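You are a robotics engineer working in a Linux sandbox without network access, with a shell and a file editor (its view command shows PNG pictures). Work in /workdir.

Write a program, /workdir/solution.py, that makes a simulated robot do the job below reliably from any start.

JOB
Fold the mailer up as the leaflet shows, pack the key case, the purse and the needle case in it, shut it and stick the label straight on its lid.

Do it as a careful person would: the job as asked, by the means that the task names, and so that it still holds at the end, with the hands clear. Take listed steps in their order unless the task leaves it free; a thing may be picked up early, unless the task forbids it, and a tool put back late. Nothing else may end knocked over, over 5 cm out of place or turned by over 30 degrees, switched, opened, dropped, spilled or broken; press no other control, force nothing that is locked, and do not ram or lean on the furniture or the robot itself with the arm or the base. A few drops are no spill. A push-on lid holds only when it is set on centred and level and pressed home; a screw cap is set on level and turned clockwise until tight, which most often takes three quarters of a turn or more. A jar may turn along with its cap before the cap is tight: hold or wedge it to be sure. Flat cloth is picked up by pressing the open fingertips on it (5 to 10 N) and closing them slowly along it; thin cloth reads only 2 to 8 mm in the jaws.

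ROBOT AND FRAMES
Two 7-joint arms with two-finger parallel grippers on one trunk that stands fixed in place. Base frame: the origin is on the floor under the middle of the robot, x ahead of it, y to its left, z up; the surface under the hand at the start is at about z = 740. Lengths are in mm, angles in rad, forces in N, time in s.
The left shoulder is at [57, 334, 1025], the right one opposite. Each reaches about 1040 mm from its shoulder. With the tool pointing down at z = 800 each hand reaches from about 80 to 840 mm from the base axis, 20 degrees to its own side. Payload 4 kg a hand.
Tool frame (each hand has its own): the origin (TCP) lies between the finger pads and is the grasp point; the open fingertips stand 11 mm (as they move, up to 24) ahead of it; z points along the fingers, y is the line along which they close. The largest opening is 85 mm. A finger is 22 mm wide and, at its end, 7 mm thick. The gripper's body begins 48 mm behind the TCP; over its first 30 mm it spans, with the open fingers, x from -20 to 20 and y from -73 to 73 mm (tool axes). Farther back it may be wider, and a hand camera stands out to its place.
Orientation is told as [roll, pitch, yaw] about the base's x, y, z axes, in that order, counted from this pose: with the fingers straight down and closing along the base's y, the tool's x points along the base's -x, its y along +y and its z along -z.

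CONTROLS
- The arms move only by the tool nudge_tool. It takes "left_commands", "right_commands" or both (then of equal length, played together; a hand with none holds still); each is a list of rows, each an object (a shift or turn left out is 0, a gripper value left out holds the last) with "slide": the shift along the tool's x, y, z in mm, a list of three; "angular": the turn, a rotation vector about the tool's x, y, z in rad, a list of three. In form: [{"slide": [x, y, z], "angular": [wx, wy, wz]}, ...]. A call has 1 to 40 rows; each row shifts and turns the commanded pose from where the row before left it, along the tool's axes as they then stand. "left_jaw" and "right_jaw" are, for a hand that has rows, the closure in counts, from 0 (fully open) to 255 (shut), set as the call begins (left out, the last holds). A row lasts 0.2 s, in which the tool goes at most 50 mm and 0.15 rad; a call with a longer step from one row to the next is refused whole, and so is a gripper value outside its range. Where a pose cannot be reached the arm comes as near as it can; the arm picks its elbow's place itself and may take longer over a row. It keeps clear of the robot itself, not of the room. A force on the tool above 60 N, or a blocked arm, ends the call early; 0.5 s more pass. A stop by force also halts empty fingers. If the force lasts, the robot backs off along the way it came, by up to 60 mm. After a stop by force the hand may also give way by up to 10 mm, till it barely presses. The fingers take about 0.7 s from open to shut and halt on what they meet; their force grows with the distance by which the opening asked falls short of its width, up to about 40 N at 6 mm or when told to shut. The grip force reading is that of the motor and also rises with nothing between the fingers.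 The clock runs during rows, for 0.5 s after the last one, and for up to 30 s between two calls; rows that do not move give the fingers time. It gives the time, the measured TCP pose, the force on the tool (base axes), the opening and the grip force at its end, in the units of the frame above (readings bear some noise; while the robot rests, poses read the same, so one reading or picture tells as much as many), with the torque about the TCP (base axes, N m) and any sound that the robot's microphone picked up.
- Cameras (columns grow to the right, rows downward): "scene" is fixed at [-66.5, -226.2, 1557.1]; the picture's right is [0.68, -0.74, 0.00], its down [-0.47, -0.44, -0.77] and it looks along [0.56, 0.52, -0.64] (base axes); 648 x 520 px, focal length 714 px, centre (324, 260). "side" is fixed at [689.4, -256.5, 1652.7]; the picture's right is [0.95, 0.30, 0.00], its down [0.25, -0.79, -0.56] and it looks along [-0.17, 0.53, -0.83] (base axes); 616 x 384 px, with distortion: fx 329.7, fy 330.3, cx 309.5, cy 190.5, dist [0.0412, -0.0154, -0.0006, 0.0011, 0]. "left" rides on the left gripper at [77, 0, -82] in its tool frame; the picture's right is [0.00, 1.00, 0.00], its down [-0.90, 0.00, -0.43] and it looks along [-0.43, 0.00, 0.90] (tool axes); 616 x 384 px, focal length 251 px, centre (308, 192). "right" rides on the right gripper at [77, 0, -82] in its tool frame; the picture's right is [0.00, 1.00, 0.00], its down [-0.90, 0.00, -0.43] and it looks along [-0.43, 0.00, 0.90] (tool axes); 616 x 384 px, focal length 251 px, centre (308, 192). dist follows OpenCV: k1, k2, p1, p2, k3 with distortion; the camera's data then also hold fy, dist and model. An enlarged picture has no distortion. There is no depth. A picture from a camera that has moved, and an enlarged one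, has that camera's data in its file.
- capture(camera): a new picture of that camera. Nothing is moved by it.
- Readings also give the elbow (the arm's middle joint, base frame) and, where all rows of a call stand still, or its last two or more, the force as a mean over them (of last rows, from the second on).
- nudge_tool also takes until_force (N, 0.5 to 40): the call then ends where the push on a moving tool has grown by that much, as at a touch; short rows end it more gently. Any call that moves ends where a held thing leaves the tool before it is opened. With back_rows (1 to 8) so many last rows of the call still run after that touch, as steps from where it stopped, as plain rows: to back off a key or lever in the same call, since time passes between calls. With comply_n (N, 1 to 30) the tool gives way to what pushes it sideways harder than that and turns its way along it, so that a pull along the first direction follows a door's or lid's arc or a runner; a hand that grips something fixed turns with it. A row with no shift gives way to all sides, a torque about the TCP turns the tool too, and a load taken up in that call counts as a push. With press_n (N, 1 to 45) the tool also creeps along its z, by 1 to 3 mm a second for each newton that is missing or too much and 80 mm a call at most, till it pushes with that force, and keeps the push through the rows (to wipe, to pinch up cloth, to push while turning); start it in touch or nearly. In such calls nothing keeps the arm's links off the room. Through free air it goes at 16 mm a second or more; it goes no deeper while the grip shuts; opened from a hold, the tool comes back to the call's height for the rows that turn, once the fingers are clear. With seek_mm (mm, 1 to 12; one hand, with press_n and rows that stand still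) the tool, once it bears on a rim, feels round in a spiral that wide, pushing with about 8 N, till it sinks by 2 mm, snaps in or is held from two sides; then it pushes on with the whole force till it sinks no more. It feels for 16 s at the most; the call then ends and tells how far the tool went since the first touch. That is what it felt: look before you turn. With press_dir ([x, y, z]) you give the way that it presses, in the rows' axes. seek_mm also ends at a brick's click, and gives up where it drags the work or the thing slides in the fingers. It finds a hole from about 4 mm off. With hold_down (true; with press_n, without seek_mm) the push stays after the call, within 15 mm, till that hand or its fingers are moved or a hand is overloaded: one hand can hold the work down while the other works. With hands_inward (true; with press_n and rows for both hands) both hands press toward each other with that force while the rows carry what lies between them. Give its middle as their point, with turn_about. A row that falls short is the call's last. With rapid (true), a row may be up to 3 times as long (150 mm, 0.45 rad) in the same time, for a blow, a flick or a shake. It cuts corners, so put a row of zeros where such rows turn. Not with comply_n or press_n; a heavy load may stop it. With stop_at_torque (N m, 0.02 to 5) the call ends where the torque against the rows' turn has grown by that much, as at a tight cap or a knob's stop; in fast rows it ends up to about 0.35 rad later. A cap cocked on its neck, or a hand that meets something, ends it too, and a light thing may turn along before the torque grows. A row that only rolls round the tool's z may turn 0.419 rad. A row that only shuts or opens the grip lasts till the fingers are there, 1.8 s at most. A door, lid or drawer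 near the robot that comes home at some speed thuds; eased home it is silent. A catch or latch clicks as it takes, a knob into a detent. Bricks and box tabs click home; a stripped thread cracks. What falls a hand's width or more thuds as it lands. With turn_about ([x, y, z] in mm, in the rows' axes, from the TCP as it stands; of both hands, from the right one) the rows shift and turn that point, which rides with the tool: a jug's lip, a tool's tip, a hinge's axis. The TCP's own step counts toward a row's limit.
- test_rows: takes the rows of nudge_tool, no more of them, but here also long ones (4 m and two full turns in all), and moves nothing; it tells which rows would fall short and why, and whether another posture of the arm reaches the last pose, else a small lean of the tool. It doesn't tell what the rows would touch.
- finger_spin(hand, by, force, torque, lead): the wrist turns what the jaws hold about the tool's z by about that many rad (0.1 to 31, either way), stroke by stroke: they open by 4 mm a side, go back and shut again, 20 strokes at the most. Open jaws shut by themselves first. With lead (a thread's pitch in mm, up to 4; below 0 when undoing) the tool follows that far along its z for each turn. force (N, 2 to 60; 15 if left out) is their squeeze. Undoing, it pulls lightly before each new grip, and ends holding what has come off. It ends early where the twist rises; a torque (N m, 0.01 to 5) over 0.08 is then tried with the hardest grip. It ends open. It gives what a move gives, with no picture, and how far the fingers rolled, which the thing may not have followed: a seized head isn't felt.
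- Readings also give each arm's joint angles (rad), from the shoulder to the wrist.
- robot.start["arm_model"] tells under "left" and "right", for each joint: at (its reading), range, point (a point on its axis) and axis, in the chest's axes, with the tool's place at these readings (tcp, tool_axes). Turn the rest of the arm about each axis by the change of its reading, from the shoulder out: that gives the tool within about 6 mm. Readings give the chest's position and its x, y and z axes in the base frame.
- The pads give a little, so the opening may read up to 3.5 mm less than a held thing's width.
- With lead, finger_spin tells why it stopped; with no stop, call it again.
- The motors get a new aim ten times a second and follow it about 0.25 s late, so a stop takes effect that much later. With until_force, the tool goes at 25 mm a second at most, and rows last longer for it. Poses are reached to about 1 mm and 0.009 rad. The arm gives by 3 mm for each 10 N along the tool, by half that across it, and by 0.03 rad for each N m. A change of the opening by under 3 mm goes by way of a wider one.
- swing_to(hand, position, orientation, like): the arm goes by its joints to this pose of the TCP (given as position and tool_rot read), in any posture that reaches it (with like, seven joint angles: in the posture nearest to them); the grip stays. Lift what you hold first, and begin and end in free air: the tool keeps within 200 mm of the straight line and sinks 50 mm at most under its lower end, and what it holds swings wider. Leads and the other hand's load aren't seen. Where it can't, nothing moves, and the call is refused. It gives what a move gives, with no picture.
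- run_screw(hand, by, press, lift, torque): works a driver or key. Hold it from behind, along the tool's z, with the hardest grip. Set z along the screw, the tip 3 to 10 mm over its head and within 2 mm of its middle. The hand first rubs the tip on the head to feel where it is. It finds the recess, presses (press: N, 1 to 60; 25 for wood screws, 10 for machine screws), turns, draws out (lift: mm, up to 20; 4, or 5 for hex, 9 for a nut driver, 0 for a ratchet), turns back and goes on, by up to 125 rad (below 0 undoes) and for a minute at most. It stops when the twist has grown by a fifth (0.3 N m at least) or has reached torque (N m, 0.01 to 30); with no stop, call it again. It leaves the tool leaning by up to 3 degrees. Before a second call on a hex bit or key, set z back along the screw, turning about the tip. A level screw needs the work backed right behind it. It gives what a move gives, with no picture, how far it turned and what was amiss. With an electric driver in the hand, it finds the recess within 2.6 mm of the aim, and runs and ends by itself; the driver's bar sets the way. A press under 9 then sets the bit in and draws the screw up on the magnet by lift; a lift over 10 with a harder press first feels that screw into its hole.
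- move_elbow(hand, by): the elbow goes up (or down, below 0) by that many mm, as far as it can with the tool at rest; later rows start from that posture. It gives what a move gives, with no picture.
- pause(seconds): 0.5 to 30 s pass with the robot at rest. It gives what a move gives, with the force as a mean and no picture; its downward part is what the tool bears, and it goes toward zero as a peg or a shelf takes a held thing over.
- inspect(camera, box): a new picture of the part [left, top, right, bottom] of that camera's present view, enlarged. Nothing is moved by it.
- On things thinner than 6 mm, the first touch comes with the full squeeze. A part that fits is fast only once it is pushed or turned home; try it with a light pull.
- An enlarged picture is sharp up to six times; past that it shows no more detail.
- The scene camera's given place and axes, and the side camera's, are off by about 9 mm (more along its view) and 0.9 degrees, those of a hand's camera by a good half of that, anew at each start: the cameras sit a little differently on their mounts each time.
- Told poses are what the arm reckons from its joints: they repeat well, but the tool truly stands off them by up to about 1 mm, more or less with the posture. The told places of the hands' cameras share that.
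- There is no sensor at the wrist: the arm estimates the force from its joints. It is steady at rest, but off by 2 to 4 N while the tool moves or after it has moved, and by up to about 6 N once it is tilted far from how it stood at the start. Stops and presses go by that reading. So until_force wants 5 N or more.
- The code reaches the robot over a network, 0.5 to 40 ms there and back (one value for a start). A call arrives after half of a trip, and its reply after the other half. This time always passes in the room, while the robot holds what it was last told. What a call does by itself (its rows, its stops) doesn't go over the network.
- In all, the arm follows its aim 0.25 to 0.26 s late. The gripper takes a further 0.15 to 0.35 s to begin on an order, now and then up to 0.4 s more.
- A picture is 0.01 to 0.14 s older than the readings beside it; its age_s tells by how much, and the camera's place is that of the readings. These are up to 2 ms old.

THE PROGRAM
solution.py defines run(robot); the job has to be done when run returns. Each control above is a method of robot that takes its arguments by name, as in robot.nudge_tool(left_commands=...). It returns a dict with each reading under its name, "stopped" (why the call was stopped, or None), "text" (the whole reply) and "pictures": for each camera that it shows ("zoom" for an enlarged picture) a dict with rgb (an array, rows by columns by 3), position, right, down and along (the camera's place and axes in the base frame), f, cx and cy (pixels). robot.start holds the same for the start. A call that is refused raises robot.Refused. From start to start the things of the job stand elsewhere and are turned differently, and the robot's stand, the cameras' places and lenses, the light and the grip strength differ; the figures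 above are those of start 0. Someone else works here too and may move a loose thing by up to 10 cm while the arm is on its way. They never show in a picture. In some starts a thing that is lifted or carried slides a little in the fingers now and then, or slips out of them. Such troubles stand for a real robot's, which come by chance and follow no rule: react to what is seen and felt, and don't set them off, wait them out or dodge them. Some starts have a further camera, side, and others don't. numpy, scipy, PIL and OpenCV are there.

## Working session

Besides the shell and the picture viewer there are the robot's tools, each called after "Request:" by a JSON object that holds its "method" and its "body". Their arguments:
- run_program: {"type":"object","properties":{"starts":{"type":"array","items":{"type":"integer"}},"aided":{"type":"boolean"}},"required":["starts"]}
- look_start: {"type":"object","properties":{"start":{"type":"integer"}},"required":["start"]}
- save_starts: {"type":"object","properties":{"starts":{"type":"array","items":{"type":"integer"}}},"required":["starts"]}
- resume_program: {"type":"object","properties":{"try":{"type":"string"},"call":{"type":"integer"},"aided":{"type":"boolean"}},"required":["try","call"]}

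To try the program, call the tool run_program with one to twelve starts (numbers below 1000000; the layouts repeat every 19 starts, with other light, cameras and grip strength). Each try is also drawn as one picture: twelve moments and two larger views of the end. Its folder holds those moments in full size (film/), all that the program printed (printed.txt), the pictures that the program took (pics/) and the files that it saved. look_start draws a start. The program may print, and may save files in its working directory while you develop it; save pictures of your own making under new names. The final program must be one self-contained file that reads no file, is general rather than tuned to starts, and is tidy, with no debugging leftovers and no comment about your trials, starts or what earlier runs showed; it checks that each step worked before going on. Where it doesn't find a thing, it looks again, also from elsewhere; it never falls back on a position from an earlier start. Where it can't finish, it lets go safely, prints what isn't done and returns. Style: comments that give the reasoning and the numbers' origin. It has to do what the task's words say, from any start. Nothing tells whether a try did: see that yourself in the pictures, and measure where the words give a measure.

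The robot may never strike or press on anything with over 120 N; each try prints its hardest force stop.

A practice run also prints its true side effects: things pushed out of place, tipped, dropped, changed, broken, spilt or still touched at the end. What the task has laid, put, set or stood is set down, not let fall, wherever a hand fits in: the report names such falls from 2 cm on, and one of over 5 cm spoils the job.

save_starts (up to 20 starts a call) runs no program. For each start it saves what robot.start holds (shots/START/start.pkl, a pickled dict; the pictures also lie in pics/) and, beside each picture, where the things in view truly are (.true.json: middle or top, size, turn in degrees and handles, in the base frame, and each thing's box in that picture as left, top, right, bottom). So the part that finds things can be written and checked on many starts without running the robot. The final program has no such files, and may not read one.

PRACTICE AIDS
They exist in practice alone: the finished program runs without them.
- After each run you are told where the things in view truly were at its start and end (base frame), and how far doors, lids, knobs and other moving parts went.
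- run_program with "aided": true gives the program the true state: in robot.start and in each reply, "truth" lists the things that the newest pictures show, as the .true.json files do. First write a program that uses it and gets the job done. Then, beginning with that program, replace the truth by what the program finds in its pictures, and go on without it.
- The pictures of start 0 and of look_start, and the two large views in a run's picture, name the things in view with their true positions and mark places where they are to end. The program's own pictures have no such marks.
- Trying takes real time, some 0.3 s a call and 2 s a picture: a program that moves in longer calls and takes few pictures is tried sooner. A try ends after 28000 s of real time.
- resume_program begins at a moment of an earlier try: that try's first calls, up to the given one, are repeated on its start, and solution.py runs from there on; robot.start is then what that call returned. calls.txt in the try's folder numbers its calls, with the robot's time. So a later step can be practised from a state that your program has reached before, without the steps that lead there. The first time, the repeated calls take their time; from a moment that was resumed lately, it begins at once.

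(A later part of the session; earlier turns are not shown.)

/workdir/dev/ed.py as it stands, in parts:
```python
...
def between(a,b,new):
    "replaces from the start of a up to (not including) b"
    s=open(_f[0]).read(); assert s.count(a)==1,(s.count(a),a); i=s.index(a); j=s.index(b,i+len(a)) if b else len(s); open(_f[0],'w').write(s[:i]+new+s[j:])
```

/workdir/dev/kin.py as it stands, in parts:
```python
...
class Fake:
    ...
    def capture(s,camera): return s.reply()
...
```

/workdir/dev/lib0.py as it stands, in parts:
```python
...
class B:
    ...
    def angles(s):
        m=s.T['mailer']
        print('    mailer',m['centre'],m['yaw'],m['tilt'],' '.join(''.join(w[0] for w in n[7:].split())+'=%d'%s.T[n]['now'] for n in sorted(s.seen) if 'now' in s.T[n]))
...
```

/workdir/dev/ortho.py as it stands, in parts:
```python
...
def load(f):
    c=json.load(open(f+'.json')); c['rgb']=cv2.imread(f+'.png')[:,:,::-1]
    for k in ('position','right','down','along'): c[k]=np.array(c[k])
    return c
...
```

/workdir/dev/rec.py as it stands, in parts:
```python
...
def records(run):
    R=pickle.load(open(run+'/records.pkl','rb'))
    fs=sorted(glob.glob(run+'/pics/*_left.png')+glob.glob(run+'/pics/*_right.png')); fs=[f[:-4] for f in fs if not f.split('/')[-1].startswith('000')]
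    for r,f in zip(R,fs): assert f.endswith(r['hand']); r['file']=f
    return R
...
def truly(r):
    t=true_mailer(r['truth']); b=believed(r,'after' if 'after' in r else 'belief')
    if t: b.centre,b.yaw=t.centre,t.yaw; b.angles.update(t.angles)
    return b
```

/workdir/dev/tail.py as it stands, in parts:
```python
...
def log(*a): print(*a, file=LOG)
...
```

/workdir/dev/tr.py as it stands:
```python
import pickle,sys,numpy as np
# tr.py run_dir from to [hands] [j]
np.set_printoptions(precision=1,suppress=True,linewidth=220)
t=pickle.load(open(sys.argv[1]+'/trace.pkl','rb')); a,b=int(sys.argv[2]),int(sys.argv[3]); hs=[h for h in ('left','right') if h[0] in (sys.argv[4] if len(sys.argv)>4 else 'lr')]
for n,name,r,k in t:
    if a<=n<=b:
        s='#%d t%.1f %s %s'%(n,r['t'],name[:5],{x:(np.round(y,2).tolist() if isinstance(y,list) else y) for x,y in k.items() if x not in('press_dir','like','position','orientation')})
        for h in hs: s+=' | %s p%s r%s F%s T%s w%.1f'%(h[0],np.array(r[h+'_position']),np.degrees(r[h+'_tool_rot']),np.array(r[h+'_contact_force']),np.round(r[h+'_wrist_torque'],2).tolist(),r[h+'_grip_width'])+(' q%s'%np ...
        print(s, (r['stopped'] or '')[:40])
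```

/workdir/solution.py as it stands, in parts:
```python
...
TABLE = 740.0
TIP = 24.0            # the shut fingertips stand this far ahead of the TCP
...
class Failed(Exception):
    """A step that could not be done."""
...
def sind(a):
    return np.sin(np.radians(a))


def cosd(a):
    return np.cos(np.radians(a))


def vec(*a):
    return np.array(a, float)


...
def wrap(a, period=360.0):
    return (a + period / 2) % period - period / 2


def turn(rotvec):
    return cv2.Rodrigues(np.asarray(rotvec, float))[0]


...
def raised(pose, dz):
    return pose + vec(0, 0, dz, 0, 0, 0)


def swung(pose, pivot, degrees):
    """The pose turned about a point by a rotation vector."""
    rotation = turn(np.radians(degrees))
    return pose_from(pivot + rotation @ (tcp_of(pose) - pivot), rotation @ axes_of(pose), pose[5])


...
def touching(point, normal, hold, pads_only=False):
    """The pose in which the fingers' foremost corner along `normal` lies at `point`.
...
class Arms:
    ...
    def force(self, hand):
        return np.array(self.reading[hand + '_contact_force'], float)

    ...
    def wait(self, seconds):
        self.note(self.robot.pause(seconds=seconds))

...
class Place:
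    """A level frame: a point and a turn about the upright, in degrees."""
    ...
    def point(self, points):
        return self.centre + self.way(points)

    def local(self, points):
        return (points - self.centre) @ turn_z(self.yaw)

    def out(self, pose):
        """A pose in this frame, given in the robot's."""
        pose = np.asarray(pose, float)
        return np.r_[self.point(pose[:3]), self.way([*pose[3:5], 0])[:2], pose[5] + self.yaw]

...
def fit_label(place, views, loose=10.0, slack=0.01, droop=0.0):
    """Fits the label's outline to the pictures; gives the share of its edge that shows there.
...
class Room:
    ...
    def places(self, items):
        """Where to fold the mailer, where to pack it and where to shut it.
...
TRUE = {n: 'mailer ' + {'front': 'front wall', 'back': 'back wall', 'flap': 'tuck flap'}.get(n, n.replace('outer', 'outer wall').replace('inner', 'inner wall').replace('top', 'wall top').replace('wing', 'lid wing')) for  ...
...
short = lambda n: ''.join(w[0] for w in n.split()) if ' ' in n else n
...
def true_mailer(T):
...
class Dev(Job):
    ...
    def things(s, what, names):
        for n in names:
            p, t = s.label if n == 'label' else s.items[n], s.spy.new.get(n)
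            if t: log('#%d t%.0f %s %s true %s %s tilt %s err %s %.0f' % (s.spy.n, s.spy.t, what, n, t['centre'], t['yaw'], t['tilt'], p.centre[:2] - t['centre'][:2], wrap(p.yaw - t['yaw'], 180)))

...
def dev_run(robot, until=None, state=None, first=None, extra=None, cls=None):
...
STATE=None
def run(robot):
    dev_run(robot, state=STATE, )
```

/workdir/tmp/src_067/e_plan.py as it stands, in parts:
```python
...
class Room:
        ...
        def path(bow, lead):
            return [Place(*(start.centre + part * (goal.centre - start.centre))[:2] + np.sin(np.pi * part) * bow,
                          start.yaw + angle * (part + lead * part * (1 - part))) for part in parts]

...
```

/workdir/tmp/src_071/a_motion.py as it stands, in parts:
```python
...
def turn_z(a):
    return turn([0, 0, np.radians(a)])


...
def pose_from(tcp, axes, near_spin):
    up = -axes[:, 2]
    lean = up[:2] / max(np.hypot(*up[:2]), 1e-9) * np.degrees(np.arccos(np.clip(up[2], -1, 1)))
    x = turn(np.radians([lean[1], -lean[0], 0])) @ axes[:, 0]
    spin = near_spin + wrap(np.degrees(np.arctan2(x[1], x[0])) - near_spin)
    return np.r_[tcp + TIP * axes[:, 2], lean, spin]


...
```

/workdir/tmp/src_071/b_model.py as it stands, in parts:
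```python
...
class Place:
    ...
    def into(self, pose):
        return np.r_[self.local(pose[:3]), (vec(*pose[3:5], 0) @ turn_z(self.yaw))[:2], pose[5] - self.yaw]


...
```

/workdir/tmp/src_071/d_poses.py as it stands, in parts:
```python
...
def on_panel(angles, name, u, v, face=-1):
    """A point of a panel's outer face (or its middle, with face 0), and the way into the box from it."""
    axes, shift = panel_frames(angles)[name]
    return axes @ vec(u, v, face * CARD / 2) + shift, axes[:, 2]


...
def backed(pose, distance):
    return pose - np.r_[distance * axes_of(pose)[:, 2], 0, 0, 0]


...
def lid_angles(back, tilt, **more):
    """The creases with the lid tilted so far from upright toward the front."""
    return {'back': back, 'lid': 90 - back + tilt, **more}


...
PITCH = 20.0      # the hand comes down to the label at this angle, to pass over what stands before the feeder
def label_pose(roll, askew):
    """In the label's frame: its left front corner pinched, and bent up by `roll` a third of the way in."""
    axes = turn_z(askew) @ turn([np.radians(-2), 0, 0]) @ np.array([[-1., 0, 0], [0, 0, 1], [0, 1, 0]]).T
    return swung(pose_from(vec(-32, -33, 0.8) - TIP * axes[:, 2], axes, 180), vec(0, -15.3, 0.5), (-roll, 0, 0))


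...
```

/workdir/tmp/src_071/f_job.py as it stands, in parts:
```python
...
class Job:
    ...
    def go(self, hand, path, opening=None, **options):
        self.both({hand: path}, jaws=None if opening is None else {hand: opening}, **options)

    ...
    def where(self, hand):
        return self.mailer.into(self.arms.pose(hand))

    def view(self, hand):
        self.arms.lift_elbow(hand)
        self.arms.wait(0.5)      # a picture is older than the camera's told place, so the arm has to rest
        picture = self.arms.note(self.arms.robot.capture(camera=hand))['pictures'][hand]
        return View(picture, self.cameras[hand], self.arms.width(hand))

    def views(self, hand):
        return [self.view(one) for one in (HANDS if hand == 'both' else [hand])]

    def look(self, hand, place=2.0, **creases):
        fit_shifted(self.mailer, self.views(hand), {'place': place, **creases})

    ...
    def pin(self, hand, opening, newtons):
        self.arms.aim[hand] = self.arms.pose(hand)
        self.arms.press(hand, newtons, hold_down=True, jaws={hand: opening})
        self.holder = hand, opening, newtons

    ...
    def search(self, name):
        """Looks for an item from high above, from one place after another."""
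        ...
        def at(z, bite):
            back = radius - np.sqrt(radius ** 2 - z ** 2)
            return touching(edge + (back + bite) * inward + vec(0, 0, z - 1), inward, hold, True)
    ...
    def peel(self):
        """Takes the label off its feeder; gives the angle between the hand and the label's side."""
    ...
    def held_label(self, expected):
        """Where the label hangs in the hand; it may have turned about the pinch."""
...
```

```bash
cd /workdir; for d in runs/07[01]_start*; do if grep -q "== shut" $d/log.txt; then echo -n "${d: -11} "; sed -n '/wings measure/,/== label/p' $d/log.txt | grep -o "\(lid\|flap\|back\)=[0-9]*([0-9na]*)\|q-\?[0-9.]*" | tr '\n' ' ' | sed 's/(nan)//g; s/\(q-\?[0-9.]*\)/\1 ;/g'; echo; fi; done; python dev/tr.py runs/071_start78 441 470 lr | cut -c1-250
```

```text
070_start57 lid=36(34) back=85 q0.33 ; lid=36 flap=9(9) q0.32 ; flap=70(72) lid=32(29) q0.31 ; lid=31(28) flap=66(72) q0.41 ; back=87(87) lid=28(28) q0.37 ; lid=89(91) q0.30 ; 
070_start62 lid=34 back=86 q0.38 ; lid=34(33) flap=11(10) q0.36 ; lid=34(23) q0.19 ; lid=32(23) q0.19 ; lid=32(23) q0.19 ; lid=25(23) q0.21 ; flap=62 lid=23(23) q0.23 ; lid=23(23) flap=60 q0.28 ; back=87(87) lid=21(22) q0.33 ; 
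070_start63 lid=37(35) back=84 q0.45 ; lid=38 flap=9(10) q0.35 ; flap=68(70) lid=37(35) q0.28 ; lid=37(35) flap=68(70) q0.36 ; back=85(86) lid=35(35) q0.44 ; lid=89(91) q0.40 ; 
070_start64 lid=35 back=85 q0.35 ; lid=35 flap=11(9) q0.29 ; flap=73(70) lid=36(37) q0.21 ; lid=37(37) flap=70(70) q0.31 ; back=86(86) lid=36(36) q0.40 ; lid=89(91) q0.31 ; 
070_start65 lid=32(30) back=84 q0.37 ; lid=33 flap=8(9) q0.33 ; flap=80(72) lid=36(38) q0.27 ; lid=39(37) flap=71(71) q0.43 ; back=84(86) lid=39(37) q0.36 ; lid=93(91) q0.40 ; 
070_start66 lid=38(40) back=86 q0.35 ; lid=38(40) flap=12(10) q0.24 ; flap=74(70) lid=35(38) q0.27 ; lid=35(38) flap=74(69) q0.22 ; back=86(85) lid=33(37) q0.38 ; lid=90(91) q0.34 ; 
070_start67 lid=35(33) back=85 q0.39 ; lid=35 flap=10(10) q0.23 ; flap=68(71) lid=32(29) q0.19 ; lid=31(29) flap=64(71) q0.36 ; back=86(87) lid=30(29) q0.38 ; lid=88(91) q0.28 ; 
070_start70 lid=30(29) back=85 q0.42 ; lid=30 flap=10(10) q0.33 ; flap=70 lid=24(24) q0.20 ; lid=22(24) flap=71(49) q0.33 ; back=85(85) lid=24(24) q0.35 ; 
070_start71 lid=29 back=85 q0.40 ; lid=29 flap=10(9) q0.33 ; flap=71(72) lid=30(30) q0.29 ; lid=30(30) flap=72(71) q0.40 ; back=85(86) lid=30(30) q0.42 ; lid=93(91) q0.38 ; 
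070_start74 lid=38 back=87 q0.37 ; lid=37(38) flap=11(9) q0.28 ; flap=70(68) lid=45(46) q0.23 ; lid=45(30) flap=72(68) q0.05 ; back=86(87) lid=42(30) q0.22 ; lid=52(42) q-0.12 ; 
071_start62 lid=35 back=85 q0.36 ; lid=35 flap=11(10) q0.38 ; flap=64(66) lid=31(29) q0.32 ; lid=30 flap=62(66) q0.42 ; back=87(87) lid=28(28) q0.39 ; lid=90(91) q0.31 ; 
071_start63 lid=33(35) back=86 q0.44 ; lid=35 flap=8(8) q0.33 ; flap=70(61) lid=35(38) q0.28 ; lid=36(38) flap=65(61) q0.40 ; back=86(87) lid=36(37) q0.44 ; lid=89(91) q0.40 ; 
071_start67 lid=29(28) back=85 q0.41 ; lid=29 flap=10(9) q0.25 ; flap=65(66) lid=30(29) q0.27 ; lid=30(29) flap=62(66) q0.36 ; back=86(87) lid=30(28) q0.41 ; lid=88(91) q0.27 ; 
071_start70 lid=35(34) back=86 q0.41 ; lid=35 flap=12(9) q0.33 ; lid=35(38) q0.18 ; lid=35(37) flap=1(61) q0.26 ; flap=78(63) lid=34(37) q0.19 ; lid=33(37) flap=72(63) q0.39 ; back=87(87) lid=32(36) q0.41 ; lid=89(91) q0.31 ; 
071_start72 lid=37(37) back=84 q0.39 ; lid=38 flap=11(12) q0.32 ; flap=71(63) lid=37(39) q0.37 ; lid=39(38) flap=64(63) q0.43 ; back=86(86) lid=36(38) q0.40 ; lid=89(91) q0.34 ; 
071_start73 lid=36(35) back=85 q0.46 ; lid=37 flap=7(8) q0.37 ; flap=61(61) lid=36(34) q0.30 ; lid=35(34) flap=60(61) q0.34 ; back=85(87) lid=35(34) q0.46 ; lid=89(91) q0.40 ; 
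071_start74 lid=37 back=84 q0.39 ; lid=37 flap=10(10) q0.28 ; flap=67(61) lid=38(39) q0.21 ; lid=38 flap=62(61) q0.41 ; back=85 lid=36(38) q0.39 ; lid=89(91) q0.30 ; 
071_start78 lid=29 back=87 q0.36 ; lid=28 flap=11(10) q0.27 ; flap=63 lid=26(22) q0.12 ; lid=23(22) flap=70(37) q0.33 ; back=88(88) lid=22(22) q0.29 ; 
071_start80 lid=32(30) back=84 q0.42 ; lid=32 flap=10(9) q0.30 ; flap=53(62) lid=37(37) q0.20 ; lid=36(36) flap=57(62) q0.30 ; back=84(86) lid=35(36) q0.44 ; lid=89(91) q0.35 ; 
071_start84 lid=39(39) back=84 q-0.39 ; lid=38(39) flap=10(9) q-0.30 ; flap=91(10) lid=38(46) q-0.13 ; lid=39(46) flap=92(10) q-0.05 ; back=86(87) lid=44(44) q0.39 ; lid=74(72) q0.31 ; 
071_start87 lid=37 back=85 q0.39 ; lid=37 flap=9(9) q0.32 ; flap=63(63) lid=39(38) q0.23 ; lid=39(38) flap=62(63) q0.33 ; back=84(86) lid=39(37) q0.36 ; lid=94(91) q0.42 ; 
#442 t801.9 nudge {} | l p[591.8 419.  920.2] r[ -0.2 -29.8 -93.2] F[-1.1  1.1  0.9] T[-0.04, 0.0, -0.05] w85.2 | r p[545.1 146.6 835.8] r[  0.   68.2 176.7] F[ 2.3 -0.8 -5.6] T[0.37, -0.87, -0.13] w0.0 
#443 t803.2 nudge {'press_n': 29, 'hold_down': True, 'right_jaw': 255} | l p[591.4 418.9 920.7] r[ -0.1 -29.8 -93.2] F[-1.1  1.1  0.7] T[-0.1, -0.1, 0.06] w85.2 | r p[545.1 147.9 828.5] r[ -1.5  69.7 175. ] F[-2.  -5.2 17.8] T[0.15, -0.82, -0.19] w0.
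#444 t804.9 nudge {'left_jaw': 255} | l p[596.8 411.5 972.7] r[  15.7  -17.1 -137.1] F[0.2 0.2 1. ] T[-0.06, 0.13, -0.05] w0.0 | r p[545.1 148.1 828.1] r[ -2.1  70.5 174.1] F[-5.3 -8.  28.1] T[0.17, -1.22, -0.14] w0.0 
#445 t808.8 nudge {'left_jaw': 255} | l p[603.9 212.8 985.6] r[ 14.8   0.1 177.1] F[-0.5  0.6  1.8] T[-0.03, -0.07, -0.08] w0.0 | r p[545.3 148.3 828.1] r[ -2.1  70.5 174.1] F[-5.  -8.6 28. ] T[0.1, -0.95, -0.09] w0.0 
#446 t812.3 nudge {} | l p[557.1 214.9 894.5] r[ 15.   -0.1 176.7] F[-1.9  2.3  2.7] T[-0.32, 0.11, -0.01] w0.0 | r p[545.6 148.4 828. ] r[ -2.2  70.5 174.1] F[-4.3 -8.  27.5] T[-0.11, -1.05, -0.21] w0.0 
#447 t820.8 pause {'seconds': 8} | l p[558.  214.5 894.2] r[ 15.   -0.1 176.7] F[-1.4  2.8  2.1] T[-0.27, -0.11, 0.07] w0.0 | r p[546.  148.6 827.9] r[ -2.4  70.6 173.9] F[-3.9 -7.  28.3] T[0.04, -1.1, -0.24] w0.0 
#448 t822.7 nudge {} | l p[578.9 213.3 959.6] r[ 15.   -0.2 176.6] F[-0.9  1.3 -0.1] T[-0.26, 0.01, -0.04] w0.0 | r p[546.1 148.6 827.9] r[ -2.5  70.6 173.9] F[-3.8 -6.7 28.5] T[0.15, -1.01, -0.27] w0.0 
#449 t825.9 nudge {'left_jaw': 1} | l p[600.1 410.  965.2] r[  16.7  -14.6 -143.5] F[-1.1  2.1  2. ] T[-0.2, 0.03, 0.07] w84.3 | r p[546.3 148.7 827.9] r[ -2.5  70.6 173.9] F[-4.3 -6.8 28.3] T[0.26, -1.19, -0.21] w0.0 
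#450 t827.8 nudge {'left_jaw': 1} | l p[595.  419.4 920.1] r[  0.  -30.  -92.9] F[0.6 1.2 1.1] T[-0.01, 0.22, -0.01] w84.3 | r p[546.3 148.8 827.9] r[ -2.5  70.6 173.9] F[-4.  -6.8 28.5] T[0.32, -1.18, -0.18] w0.0 
#451 t828.8 pause {'seconds': 0.5} | l p[595.  419.3 920.3] r[  0.1 -29.9 -93.1] F[0.6 0.9 1.2] T[0.0, 0.25, -0.12] w84.3 | r p[546.4 148.8 827.9] r[ -2.5  70.6 173.9] F[-3.9 -6.7 28.4] T[0.32, -1.18, -0.18] w0.0 
#453 t829.8 pause {'seconds': 0.5} | l p[594.9 419.3 920.2] r[  0.1 -29.9 -93.1] F[0.7 1.  1.3] T[0.05, 0.24, -0.04] w84.3 | r p[546.4 148.8 827.9] r[ -2.5  70.6 173.9] F[-3.8 -6.5 28.3] T[0.3, -1.22, -0.17] w0.0 
#455 t832.0 nudge {} | l p[595.5 419.5 919.8] r[  0.  -29.9 -93.1] F[0.9 1.2 1.2] T[-0.1, 0.17, -0.12] w84.3 | r p[546.5 147.7 829.5] r[ -0.3  68.4 176.4] F[ 3.3  0.4 -4. ] T[0.33, -0.83, -0.06] w0.0 
#456 t833.9 nudge {} | l p[595.6 419.3 919.9] r[  0.  -29.9 -93.1] F[0.1 1.6 0.9] T[-0.18, 0.29, 0.1] w84.3 | r p[464.3  68.7 907.5] r[ -5.8  39.6 175.5] F[ 3.5 -0.5 -3.1] T[0.32, 0.0, -0.26] w0.0 
#457 t836.1 nudge {} | l p[595.6 419.4 920. ] r[  0.1 -29.9 -93.1] F[1.2 1.1 1. ] T[-0.04, 0.24, -0.12] w84.3 | r p[587.   -9.1 932.1] r[-10.   -0.4 177.9] F[1.2 3.9 2. ] T[-0.61, 0.36, -0.26] w0.0 
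#458 t837.6 nudge {} | l p[595.5 419.4 919.8] r[  0.  -29.9 -93.1] F[1.1 1.  1. ] T[-0.07, 0.27, 0.04] w84.3 | r p[586.6  -8.3 933.3] r[ -7.5  -6.6 137.2] F[ 2.5  2.7 -1.3] T[-0.23, 0.48, -0.2] w0.0 
#459 t839.8 move_ {'hand': 'right', 'by': 300.0} | l p[595.5 419.5 919.8] r[  0.  -29.9 -93.1] F[1.4 1.  1. ] T[0.2, 0.41, 0.1] w84.3 | r p[586.   -8.1 932.3] r[ -7.4  -6.5 137.3] F[ 2.3  2.1 -0.6] T[-0.07, 0.39, -0.16] w0.0 
#460 t841.5 nudge {} | l p[595.5 419.5 919.8] r[  0.  -29.9 -93.1] F[1.2 1.4 0.9] T[0.01, 0.32, -0.07] w84.3 | r p[586.2  -8.5 933. ] r[-0.1 -9.7 87.3] F[1.4 2.3 0.5] T[-0.25, 0.27, -0.28] w0.0 
#461 t842.6 nudge {'right_jaw': 46} | l p[595.6 419.5 919.9] r[  0.  -29.9 -93.1] F[1.6 1.4 0.6] T[-0.16, 0.24, -0.23] w84.3 | r p[601.   90.4 887.1] r[ -0.1 -24.6  87.4] F[ 2.1 -0.6 -0.8] T[0.28, 0.31, -0.16] w70.1 
#462 t843.6 pause {'seconds': 0.5} | l p[595.5 419.6 919.8] r[  0.  -29.9 -93.1] F[1.3 1.4 0.5] T[-0.22, 0.26, -0.2] w84.3 | r p[600.6  90.8 887. ] r[ -0.1 -24.8  87.5] F[ 2.3 -0.2 -1.3] T[0.26, 0.4, -0.1] w70.1 
#464 t844.7 pause {'seconds': 0.5} | l p[595.5 419.6 919.8] r[  0.  -29.9 -93.1] F[1.3 1.3 0.3] T[-0.24, 0.2, -0.19] w84.3 | r p[600.6  90.8 886.9] r[ -0.1 -24.8  87.5] F[ 2.2 -0.3 -1.3] T[0.25, 0.41, -0.06] w70.1 
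#466 t849.9 nudge {'right_jaw': 46} | l p[595.6 419.  920. ] r[  0.  -29.9 -93.1] F[1.  1.5 1. ] T[0.05, -0.01, -0.19] w84.3 | r p[600.6 121.9 830. ] r[ -0.2 -24.9  86.5] F[ 1.8 -0.6  0.7] T[0.22, 0.42, -0.12] w70.1 
#467 t851.2 nudge {'press_n': 20, 'hold_down': True, 'right_jaw': 46} | l p[595.4 419.  920.1] r[  0.  -29.9 -93.1] F[0.8 2.1 1.3] T[-0.13, 0.16, -0.09] w84.3 | r p[600.5 122.9 818.5] r[  0.1 -25.5  86.5] F[ 2.2 -0.9 13. ] T[-0.04, 1.03, 0.1] w70.7 
#468 t852.2 pause {'seconds': 0.5} | l p[595.3 419.  920.2] r[  0.1 -29.9 -93.1] F[0.9 1.8 1.6] T[0.05, 0.29, -0.07] w84.3 | r p[600.8 123.3 817.9] r[  0.3 -25.9  86.4] F[ 0.2 -2.3 17.5] T[0.17, 1.15, 0.1] w71.6 
#470 t855.9 nudge {'left_jaw': 69} | l p[ 589.2  300.8 1003.7] r[ -0.3  -4.3 -93.3] F[-1.4 -5.3  0.7] T[0.58, -0.13, -0.07] w62.3 | r p[600.4 121.  800.9] r[ -0.5 -24.9  86.8] F[1.3 0.6 0. ] T[-0.17, 0.15, -0.16] w69.8 stopped in row 7 (right hand): 
```

```bash
cd /workdir; ls runs/071_start78/pics | tail -32 | grep png; cat dev/mont.py; cat dev/rec.py; cat dev/replay.py
```

```text
429_left.png
434_left.png
438_left.png
446_left.png
454_left.png
487_left.png
491_left.png
494_right.png
506_left.png
508_right.png
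517_left.png
520_right.png
524_left.png
529_scene.png
530_left.png
531_right.png
import sys
from PIL import Image
# mont.py out cols scale files...
out,cols,sc=sys.argv[1],int(sys.argv[2]),float(sys.argv[3]); ims=[Image.open(f).convert('RGB') for f in sys.argv[4:]]
ims=[i.resize((int(i.width*sc),int(i.height*sc)),Image.LANCZOS) for i in ims]
w=max(i.width for i in ims); h=max(i.height for i in ims)
W=Image.new('RGB',(w*cols,h*((len(ims)+cols-1)//cols)))
for k,i in enumerate(ims): W.paste(i,((k%cols)*w,(k//cols)*h))
W.save(out)
import sys,pickle,re; sys.path.insert(0,'/workdir/dev')
from lib import *
exec(re.search(r'TRUE = .*',open('/workdir/dev/tail.py').read())[0]); _t=open('/workdir/dev/tail.py').read(); exec(_t[_t.index('def true_mailer'):_t.index('class Dev')])
def records(run):
    R=pickle.load(open(run+'/records.pkl','rb'))
    fs=sorted(glob.glob(run+'/pics/*_left.png')+glob.glob(run+'/pics/*_right.png')); fs=[f[:-4] for f in fs if not f.split('/')[-1].startswith('000')]
    for r,f in zip(R,fs): assert f.endswith(r['hand']); r['file']=f
    return R
def rview(r,cam=None):
    if cam is None: cam=Camera(); cam.mount=r['mount'].copy(); cam.table=r['table']
    return view(r['file'],cam,r['w'])
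def believed(r,key='belief'):
    m=Mailer(*r[key][:3]); m.angles=dict(r[key][3]); return m
def truly(r):
    t=true_mailer(r['truth']); b=believed(r,'after' if 'after' in r else 'belief')
    if t: b.centre,b.yaw=t.centre,t.yaw; b.angles.update(t.angles)
    return b
"Replays all looks of runs offline with the present vision code: replay.py [-v] [-k regex] [-p patchfile] runs..."
exec(open('/workdir/dev/rec.py').read())
from multiprocessing import Pool
cv2.setNumThreads(1)
A=sys.argv[1:]; V='-v' in A; K=A[A.index('-k')+1] if '-k' in A else ''
if '-p' in A: exec(open(A[A.index('-p')+1]).read())
def calibrated(R):
    cams={h:Camera() for h in HANDS}; vs=[rview(r,cams[r['hand']]) for r in R[:4]]
    m=find_blank(vs); fit_mailer(m,vs,{'place':20},list(cams.values()))
    k=[i for i,r in enumerate(R) if r.get('what')==('calibrate',)]
    if k:
        rs=R[k[0]-3:k[0]+1]; fit_mailer(believed(rs[0]),[rview(r,cams[r['hand']]) for r in rs],{'place':5},list(cams.values()))
    return cams
def replay(rs,cams):
    r=rs[-1]; w=r['what']; v=[rview(x,cams[x['hand']]) for x in rs]; m=believed(r); T={}
    for x in rs: T.update(x['truth'])
    t=true_mailer(T)
    if w[0]=='look':
        k=dict(w[2]); p=k.pop('place',2.); fit_shifted(m,v,{'place':p,**k}); names=list(k); key=r['tag']+' look'+str(len(rs))
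    else:
        k=dict(w[2]); p=k.pop('place',.5); fit_crease(m,v,*w[1][1:4],{'place':p,**k}); names=[w[1][1]]+list(k); key=r['tag']+' '+w[1][1]
    return key,m,t,names,v
def one(run):
    R=records(run); cams=calibrated(R); out=[]
    for i,r in enumerate(R):
        if r.get('what',('',))[0] not in('look','measure') or not re.search(K,r['tag']+' '+str(r['what'][:2])): continue
        key,m,t,names,v=replay(R[i-(r['what'][1][0]=='both'):i+1],cams)
        if t is None or m is None: continue
        out.append((key,run[5:].replace('_start','/'),r['n'],t.local(m.centre)[:2],wrap(m.yaw-t.yaw),{n:(m.angles[n],t.angles[n]) for n in names if n in t.angles}))
    return out
if __name__=='__main__':
    with Pool(2) as p: O=sum(p.map(one,[a for a in A if a.startswith('runs/')]),[])
    G={}
    for o in O: G.setdefault(o[0],[]).append(o)
    for k,L in G.items():
        d=np.array([np.r_[o[3],o[4]] for o in L]); names=dict.fromkeys(n for o in L for n in o[5])
        E={n:np.array([o[5][n][0]-o[5][n][1] for o in L if n in o[5]]) for n in names}
        print('%-34s n%-3d mean %s sd %s max %s'%(k,len(L),d.mean(0),d.std(0),np.abs(d).max(0)),*['%s %.0f..%.0f'%(''.join(w[0] for w in n.split()) if ' ' in n else n,e.min(),e.max()) for n,e in E.items()])
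        for o in L:
            if V and (np.hypot(*o[3])>3.5 or any(abs(a-b)>7 for a,b in o[5].values())): print('      ',o[1],'#%d'%o[2],o[3],*['%.0f(%.0f)'%ab for ab in o[5].values()])
```

```bash
cd /workdir; P=runs/071_start78/pics; python dev/mont.py tmp/m.png 2 1.2 $P/491_left.png $P/494_right.png $P/506_left.png $P/508_right.png; ls runs/071_start78/film; cat runs/071_start78/printed.txt | tail -20 | cut -c1-300
```

```text
00_0s.png
01_33s.png
02_69s.png
03_102s.png
04_150s.png
05_215s.png
06_298s.png
07_423s.png
08_583s.png
09_683s.png
10_802s.png
11_879s.png
FAILED in shut a move was stopped: stopped in row 8 (left hand): the arm was blocked; the commanded pose is now the measured 
```

View /workdir/tmp/m.png

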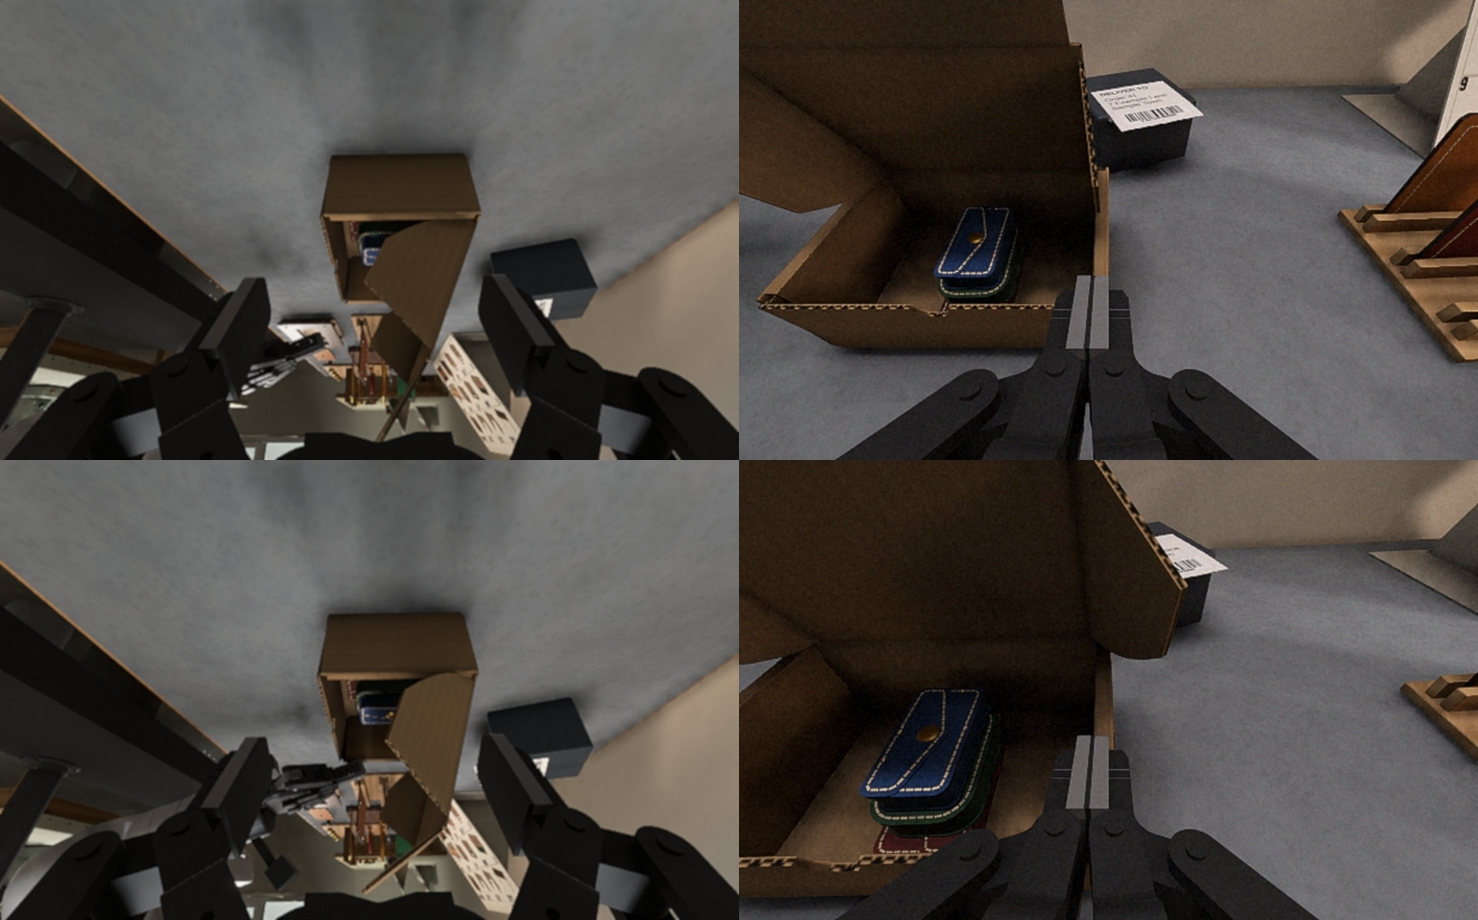

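```bash
cd /workdir; cat > tmp/w2.py <<'E'
exec(open('/workdir/dev/rec.py').read())
np.set_printoptions(precision=1,suppress=True,linewidth=220)
for d in sorted(glob.glob('runs/071_start*')):
    L=open(d+'/log.txt').read()
    m=re.search(r'== shut #(\d+)',L)
    if not(m): continue
    t=pickle.load(open(d+'/trace.pkl','rb')); R=records(d)
    seg=[x for x in t if int(m[1])<x[0]]
    k=[i for i,x in enumerate(seg) if x[1]=='pause' and x[3].get('seconds')==8][0]
    r0=[r for r in R if r['n']<seg[k][0] and 'after' in r][-1]; M=truly(r0)
    def pose(r,h):
        ax=Rotation.from_euler('xyz',r[h+'_tool_rot']).as_matrix()@np.diag([-1.,1,-1]); return M.into(pose_from(np.array(r[h+'_position']),ax,90))
    F=lambda r,h: np.array(r[h+'_contact_force'])@turn_z(M.yaw)
    r=seg[k][2]
    print(d[-7:],'L',pose(r,'left')[:3],'F',F(r,'left'),'idle',F(seg[k-2][2],'left'),F(seg[k+1][2],'left'),'R',pose(r,'right'),F(r,'right'),'was',pose(seg[k-2][2],'right')[:3], 'back %.0f'%M.angles['back'])
E
python tmp/w2.py
```

```text
start62 L [ 30.9 -41.4 130.6] F [-0.2 -1.3  1. ] idle [-1.1  0.1  0.4] [-0.2  0.3 -0.9] R [ 91.9 -30.7  81.3   0.  -70.   89.5] [ 3.6 -5.1 28.3] was [ 92.5 -31.2  81.4] back 85
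start63 L [ 29.2 -45.5 131.2] F [-0.2  0.6  3.7] idle [-0.9  2.1  1.6] [-0.6  0.4  0.4] R [ 90.4 -33.5  80.6  -0.2 -70.3  88.8] [ 3.7 -8.  27.8] was [ 90.8 -34.1  80.6] back 86
start67 L [ 30.9 -42.1 131.2] F [ 0.1 -1.1  1.2] idle [0.5 3.4 2.2] [-0.3  1.3  0.3] R [ 92.4 -30.9  81.3   0.3 -69.9  89.5] [ 1.6 -8.6 27.3] was [ 92.7 -32.   81.4] back 85
start70 L [ 30.2 -44.9 131.9] F [ 0.5 -1.9  4.1] idle [-0.2 -0.5  0.7] [ 1.3  0.6 -0.2] R [ 92.2 -32.9  81.1  -0.6 -69.7  88.9] [ 1.9 -7.  28.8] was [ 92.5 -33.8  81.4] back 86
start72 L [ 28.4 -42.4 130.2] F [ 0.3 -2.   3.8] idle [-0.4  2.6  0.9] [-1.6  0.9 -1.3] R [ 84.2 -32.5  75.9   0.5 -70.1  89.6] [-0.8 -3.1 28.3] was [ 87.3 -32.8  79.2] back 84
start73 L [ 30.4 -44.4 131.6] F [ 1.7 -2.1  4.8] idle [0.1 1.4 0.3] [ 0.1  0.  -1.2] R [ 93.2 -33.7  81.5  -1.  -70.5  88.3] [ 4.6 -2.1 28.8] was [ 93.8 -34.6  81.6] back 85
start74 L [ 28.1 -43.9 132. ] F [ 1.8 -5.   6.3] idle [ 3.  -2.7  2.1] [ 1.4 -3.5  1.5] R [ 91.3 -33.3  81.2  -0.4 -69.8  89.2] [ 3.2 -3.5 27.5] was [ 91.6 -34.   81.6] back 84
start78 L [ 29.1 -47.1 131. ] F [-2.7 -1.5  2.1] idle [-0.6 -0.5  1.8] [-1.3 -1.  -0.1] R [ 89.6 -33.   79.9  -0.8 -70.6  88.5] [ 7.2 -3.5 28.3] was [ 89.9 -33.7  80.1] back 87
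start80 L [ 31.6 -42.1 131.4] F [-1.4 -2.9  2. ] idle [-0.9 -1.  -0.6] [ 0.1  0.3 -0.7] R [ 93.  -31.3  81.4   0.8 -69.9  90. ] [ 3.7 -4.3 28.6] was [ 93.6 -32.   81.4] back 84
start84 L [-35.4 -18.5 128.7] F [1.2 1.9 1.5] idle [ 0.2 -0.3  1.8] [0.8 0.6 0.7] R [ 26.8 -13.8  67.1  -6.  -68.3  84.4] [ 2.7 -4.6 27.9] was [ 27.1 -14.4  67.2] back 84
start87 L [ 29.4 -42.4 131.1] F [ 1.  -4.1  3.1] idle [ 0.7 -1.9 -0.1] [ 0.2 -1.2 -0.7] R [ 91.3 -30.9  80.9  -0.  -70.1  89.5] [ 2.4 -4.9 28. ] was [ 91.8 -31.8  81.2] back 85
```

```bash
cd /workdir; for s in 62 70 74; do sed -n '/== shut/,$p' runs/070_start$s/log.txt | cut -c1-210; done; grep -n "def crease_flap" -A28 runs/070_start70/solution.py | grep -n "stop =\|linspace\|reach =\|pin("; cat dev/lib.py | head -30; cat dev/ed.py
```

```text
== shut #423 t778 real 1446
#430 t786 shut look at [604 233] -95 err [ 1.2 -0.1] 0.2 lid=34(33) flap=11(10) | q0.36 
#443 t819 shut measure at [605 234] -95 err [1.3 0.4] 0.8 flap=-16(nan) lid=34(23) | lw 87(55) rw 87(56) q0.19 <<< BAD
#447 t821 shut look at [605 234] -95 err [1.1 0.5] 0.8 lid=32(23) flap=-17(nan) | lw 87(55) rw 87(56) q0.19 <<< BAD
#458 t851 shut measure at [606 234] -95 err [ 0.9 -0.1] 0.7 flap=-14(nan) lid=32(23) | lw 87(53) rw 87(56) q0.19 <<< BAD
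#462 t854 shut look at [606 234] -95 err [0.8 0. ] 0.7 lid=25(23) flap=-14(nan) | lw 87(53) rw 87(56) q0.21 
#474 t885 shut measure at [607 234] -95 err [0.8 0.5] 0.8 flap=62(nan) lid=23(23) | lw 87(53) rw 87(56) q0.23 
#484 t896 shut look at [592 227] -100 err [-0.8 -1.4] 0.3 lid=23(23) flap=60(nan) | lw 87(53) rw 87(56) q0.28 
#488 t902 shut look at [592 230] -100 err [1.5 0. ] 0.3 back=87(87) lid=21(22) | lw 87(52) rw 87(64) q0.33 
  #490 STOP stopped in row 15 (right hand): the held thing left the tool; the commanded pose is now the measured one
  #492 STOP stopped in row 8 (left hand): the arm was blocked; the commanded pose is now the measured one
FAILED #492 t917 shut a move was stopped: stopped in row 8 (left hand): the arm was blocked; the commanded pose is now the measured  ['shut:1681', 'go:1106', 'both:1122']
{'front': 85.5, 'back': 87.4, 'lid': 24.0, 'flap': 123.8, 'lo': 89.6, 'lt': 94.9, 'li': 86.7, 'lfe': 89.5, 'lbe': 89.5, 'lw': 47.0, 'ro': 89.6, 'rt': 95.0, 'ri': 85.3, 'rfe': 89.5, 'rbe': 89.5, 'rw': 55.2}
  #497 STOP stopped in row 4 (left hand): the held thing left the tool; the commanded pose is now the measured one
== shut #448 t808 real 1538
#455 t817 shut look at [604 235] -94 err [ 0.6 -0.2] 0.2 lid=30(nan) flap=10(10) | q0.33 
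#468 t850 shut measure at [605 234] -94 err [-0.1 -0.2] 0.1 flap=70(nan) lid=24(24) | lw 87(56) rw 87(56) q0.20 
#479 t864 shut look at [598 223] -95 err [-1.3 -0.6] 0.8 lid=22(24) flap=71(49) | lw 87(56) rw 87(56) q0.33 <<< BAD
#483 t870 shut look at [597 228] -94 err [ 0.  -0.8] 0.3 back=85(85) lid=24(24) | lw 87(56) rw 87(64) q0.35 
  #486 STOP stopped in row 8 (left hand): the arm was blocked; the commanded pose is now the measured one
FAILED #486 t884 shut a move was stopped: stopped in row 8 (left hand): the arm was blocked; the commanded pose is now the measured  ['shut:1681', 'go:1106', 'both:1122']
{'front': 85.4, 'back': 85.4, 'lid': 25.2, 'flap': 121.0, 'lo': 89.6, 'lt': 94.9, 'li': 86.8, 'lfe': 89.5, 'lbe': 89.5, 'lw': 50.7, 'ro': 89.6, 'rt': 94.9, 'ri': 85.4, 'rfe': 89.5, 'rbe': 89.5, 'rw': 55.0}
== shut #396 t706 real 1323
#403 t714 shut look at [599 273] -91 err [-0.5 -0.8] 0.3 lid=37(38) flap=11(9) | q0.28 
#416 t748 shut measure at [599 272] -90 err [1.5 0.1] -0.2 flap=70(68) lid=45(46) | q0.23 
#427 t762 shut look at [593 257] -92 err [ 0.8 -0.7] -0.5 lid=45(30) flap=72(68) | q0.05 <<< BAD
#431 t767 shut look at [593 257] -92 err [ 1.2 -0.2] -0.0 back=86(87) lid=42(30) | q0.22 <<< BAD
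#438 t789 shut measure at [571 258] -93 err [ 0.6 21.1] 1.2 lid=52(42) | q-0.12 <<< BAD
FAILED #438 t789 shut the lid did not stay shut ['shut:1686']
{'front': 85.3, 'back': 91.1, 'lid': 42.1, 'flap': 68.1, 'lo': 89.6, 'lt': 92.3, 'li': 87.1, 'lfe': 89.5, 'lbe': 89.5, 'lw': 88.1, 'ro': 89.6, 'rt': 93.5, 'ri': 85.9, 'rfe': 89.5, 'rbe': 89.6, 'rw': 88.1}
7:1643-        stop = vec(89, -33, 82, 0, -68, 90)      # the wing meets it with the lid tilted by 38 degrees
12:1648-            reach = np.interp(tilt + fold, (60, 85, 95, 125), (46, 51, 33, 43))
17:1653-        self.pin('right', 0, 30)
21:1657-            self.go('left', [push(start, 33)] + [push(fold) for fold in np.linspace(start, 120, 12)], speed=50, loaded=True)
import json,glob,numpy as np,cv2,sys,time
exec(''.join(open(f).read() for f in sorted(glob.glob('/workdir/src/[a-e]_*.py'))))
np.set_printoptions(precision=1,suppress=True,linewidth=200)
def pic(f):
    c=json.load(open(f+'.json')); c['rgb']=np.ascontiguousarray(cv2.imread(f+'.png')[:,:,::-1]); return c
def view(f,cam,w=None):
    c=pic(f); v=View(c,cam,c.get('w',0) if w is None else w); v.rgb=c['rgb']; v.meta=c; return v
def true_pose(T):
    "blank pose from the hinges' pivots"
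    t=T['mailer']; yaw=t['yaw']; P=[];Q=[]
    for n,(par,pt,way,_) in PANELS.items():
        k='mailer '+{'front':'front wall','back':'back wall','flap':'tuck flap'}.get(n,n.replace('outer','outer wall').replace('inner','inner wall').replace('top','wall top').replace('wing','lid wing'))
        if k in T and 'ear' not in n and 'wing' not in n and pt: P.append(pt);Q.append(T[k]['pivot'][:2])
    P=np.array(P+[(0,0)],float);Q=np.array(Q+[t['centre'][:2]]); p=P-P.mean(0);q=Q-Q.mean(0)
    a=np.degrees(np.arctan2((p[:,0]*q[:,1]-p[:,1]*q[:,0]).sum(),(p*q).sum())); return np.r_[Q.mean(0)-turn_z(a)[:2,:2]@P.mean(0),a]
def draw(m,v,s=2):
    im=cv2.resize(v.rgb,None,fx=s,fy=s,interpolation=cv2.INTER_CUBIC); i,sh,ac,on=m.seen_edges(v.eye())
    for p,o in zip(v.pixels(m.rim()[i]+sh),on):
        if np.abs(p).max()<2000: cv2.circle(im,tuple(np.int32((p+.5)*s)),1,(255,0,255) if o else (0,255,0),-1)
    cs,_=cv2.findContours(np.uint8(cv2.resize(v.shown,None,fx=s,fy=s)<.5),0,1); cv2.drawContours(im,cs,-1,(255,255,0),1)
    return im
def sheet(ims,cols,name='/workdir/tmp/m.png'):
    ims=list(ims)+[0*ims[0]]*(-len(ims)%cols); cv2.imwrite(name,np.vstack([np.hstack(ims[i:i+cols]) for i in range(0,len(ims),cols)])[:,:,::-1])
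"usage: from ed import *; use(file); rep(a,b)"
_f=[None]
def use(f): _f[0]=f if f.startswith('/') else '/workdir/'+f
def rep(a,b):
    s=open(_f[0]).read(); assert s.count(a)==1,(s.count(a),a); open(_f[0],'w').write(s.replace(a,b))
def between(a,b,new):
    "replaces from the start of a up to (not including) b"
    s=open(_f[0]).read(); assert s.count(a)==1,(s.count(a),a); i=s.index(a); j=s.index(b,i+len(a)) if b else len(s); open(_f[0],'w').write(s[:i]+new+s[j:])
```

```bash
cd /workdir
cat > tmp/e1.py <<'E'
import sys; sys.path.insert(0,'/workdir/dev'); from ed import *
use('src/d_poses.py')
between('def label_pose(roll, askew):','def astride','''def label_pose(roll, askew):
    """In the label's frame: its left front corner pinched, and bent up by `roll` a third of the way in.

    It only peels from the corner, so the 22 mm pads stay 6 mm inside the left third, also when they come askew.
    """
    axes = turn_z(askew) @ turn([np.radians(-2), 0, 0]) @ np.array([[-1., 0, 0], [0, 0, 1], [0, 1, 0]]).T
    tip = vec(-32.5 - 0.3 * max(askew, 0), -33, 0.8)
    return swung(pose_from(tip - TIP * axes[:, 2], axes, 180), vec(0, -15.3, 0.5), (-roll, 0, 0))


''')
use('src/f_job.py')
between("            was = self.label.centre.copy()\n            if fit_label(self.label, [self.view('left')], loose=3)","    def held_label",'''            was, views = self.label.centre.copy(), self.views('both')
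            if fit_label(self.label, views[:1], loose=3) < 0.5 or np.hypot(*(self.label.centre - was)[:2]) > 8:
                continue
            fit_label(self.label, views, loose=3)
            arms.go({'left': [arms.aim['left'] + vec(0, 70, 90, 0, 0, 0)], 'right': [backed(at(PITCH), 35)]})
            arms.go({'right': [at(PITCH)]}, speed=40, wait=2)
            idle = arms.force('right')
            arms.go({'right': [at(PITCH)]}, jaws={'right': 0}, wait=5, loaded=True)
            # Bent up by 60 degrees, a corner peels at 5 to 10 N; the feeder shifts at 15 N and lifts at 20.
            arms.go({'right': [at(roll) for roll in np.linspace(PITCH, 60, 5)]}, speed=20, spin_rate=25, loaded=True)
            arms.go({'right': [at(60, -5, 9)]}, speed=8, loaded=True)
            arms.go({'right': [at(59, -10, 22)]}, speed=30, loaded=True, wait=1)
            if (idle - arms.force('right'))[2] > 10:
                arms.go({'right': [at(60), at(PITCH)]}, speed=20, spin_rate=25, loaded=True)
                arms.go({'right': [at(PITCH)]}, jaws={'right': 28}, wait=3)
                arms.go({'right': [backed(at(PITCH), 35), ready]}, speed=80)
                continue
            arms.go({'right': [at(55, -30, 70)]}, speed=60)
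            if fit_label(Place(*self.label.centre[:2], self.label.yaw, self.label.centre[2]), [self.view('left')], loose=1) < 0.5:
                return askew

''')
E
python tmp/e1.py
cat > tmp/extra.py <<'E'

class Diag(Dev):
    def snap(s, what):
        s.spy.capture(camera='scene'); T = dict(s.spy.new); s.spy.capture(camera='right'); T.update(s.spy.new)
        t = true_mailer(T); m = s.mailer
        log(what, t and t.centre[:2], t and '%.1f' % t.yaw, {short(n): T[k]['now'] for n, k in TRUE.items() if k in T and n in ('back', 'lid', 'flap', 'left wing', 'right wing', 'right top')},
            'tilt', T.get('mailer', {}).get('tilt'), 'L', s.where('left')[:3], s.arms.force('left') @ turn_z(m.yaw), 'R', s.where('right')[:3], s.arms.force('right') @ turn_z(m.yaw))

    def crease_flap(self):
        m = self.mailer
        stop = vec(92.5, -33, 82, 0, -68, 90)
        before = raised(backed(stop, 60), 15)

        def push(fold, tilt=38):
            reach = np.interp(tilt + fold, (60, 85, 95, 125), (46, 51, 33, 43))
            return touching(*on_panel(lid_angles(m.angles['back'], tilt, flap=fold), 'flap', 30, 249.6 + reach), (-15, 0, 90))
        self.go('right', [(170, -120, 150, 5, -40, 90), before], 0)
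        self.look('both', place=4, lid=3, flap=4)
        self.go('right', [raised(stop, 5)], speed=60); self.snap('at stop')
        self.pin('right', 0, 29); self.snap('pinned')
        start = min(m.angles['flap'], 30)
        self.go('left', [(-160, -10, 270, -15, 0, 90), raised(push(start, 25), 45), raised(push(start, 25), 5)], 0); self.snap('over')
        self.go('left', [push(start, 33)], speed=50, loaded=True); self.snap('33')
        for fold in np.linspace(start, 108, 11):
            self.go('left', [push(fold)], speed=50, loaded=True); self.snap('fold %.0f' % fold)
        self.arms.wait(8); self.snap('dwelt')
        for p in [push(fold) for fold in (95, 80, 65, 50)] + [push(40, 28)]:
            self.go('left', [p], speed=70); self.snap('back')
        raise Failed('enough')

    def withdraw(s): pass


class Lab(Dev):
    def steps(s): return [('', s.survey), ('', s.trial)]

    def trial(s):
        _, _, C = s.room.places(s.items); m = s.mailer; m.centre, m.yaw = C.centre.copy(), C.yaw
        s.arms.go({'right': [vec(440, -110, TABLE + 240, 0, 0, 0)]})
        real = fit_label
        def spy_fit(place, views, **k):
            r = real(place, views, **k); t = s.spy.new.get('label')
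            if t and k.get('loose') == 3: log('  fit', len(views), '%.2f' % r, Place(*t['centre'][:2], t['yaw']).local(place.centre)[:2], '%.1f' % wrap(place.yaw - t['yaw']))
            return r
        globals()['fit_label'] = spy_fit
        askew = s.peel(); s.things('peeled', ['label']); log('askew', askew)
        log('forces', [round(r['right_contact_force'][2], 1) for _, _, r, _ in s.spy.trace[-8:]])
        aim = Place(*m.point((20, 0, 0))[:2], m.yaw, TABLE + 72)
        lay = lambda roll, slope, up=0: aim.out(label_pose(roll, askew) + vec(0, 61 * (1 - cosd(slope)), 61 * sind(slope) + up, 0, 0, 0))
        s.go('left', [(-120, 60, 230, 0, 0, 90)], 85)
        s.arms.elbow_out['right'] = 50
        s.arms.go({'right': [lay(15, 28, 70), lay(0, 28, 15)]}, speed=150, spin_rate=20)
        s.go('left', [(15, 50, 185, 0, 0, 90)])
        x, y, z = aim.point((0, 5, 32)); s.held_label(Place(x, y, aim.yaw, z))


def both_run(robot):
    if robot.start['t'] > 100: dev_run(robot, state=STATE, first='shut', cls=Diag)
    else: dev_run(robot, cls=Lab)
E
EXTRA=1 dev/build.sh "" runs/071_start78/state_shut.txt; sed -i 's/^    dev_run(robot, state=STATE, )$/    both_run(robot)/' solution.py; tail -3 solution.py; sed -n '432,437p' runs/071_start78/calls.txt | cut -c1-150; head -3 runs/071_start78/calls.txt | cut -c1-150
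```

```text
2085 solution.py

def run(robot):
    both_run(robot)
432 785.8 s nudge_tool
433 786.8 s pause
434 786.9 s capture
435 789.4 s nudge_tool
436 792.1 s nudge_tool
437 793.2 s pause
1 1.4 s nudge_tool
2 3.5 s move_elbow
3 4.5 s pause
```

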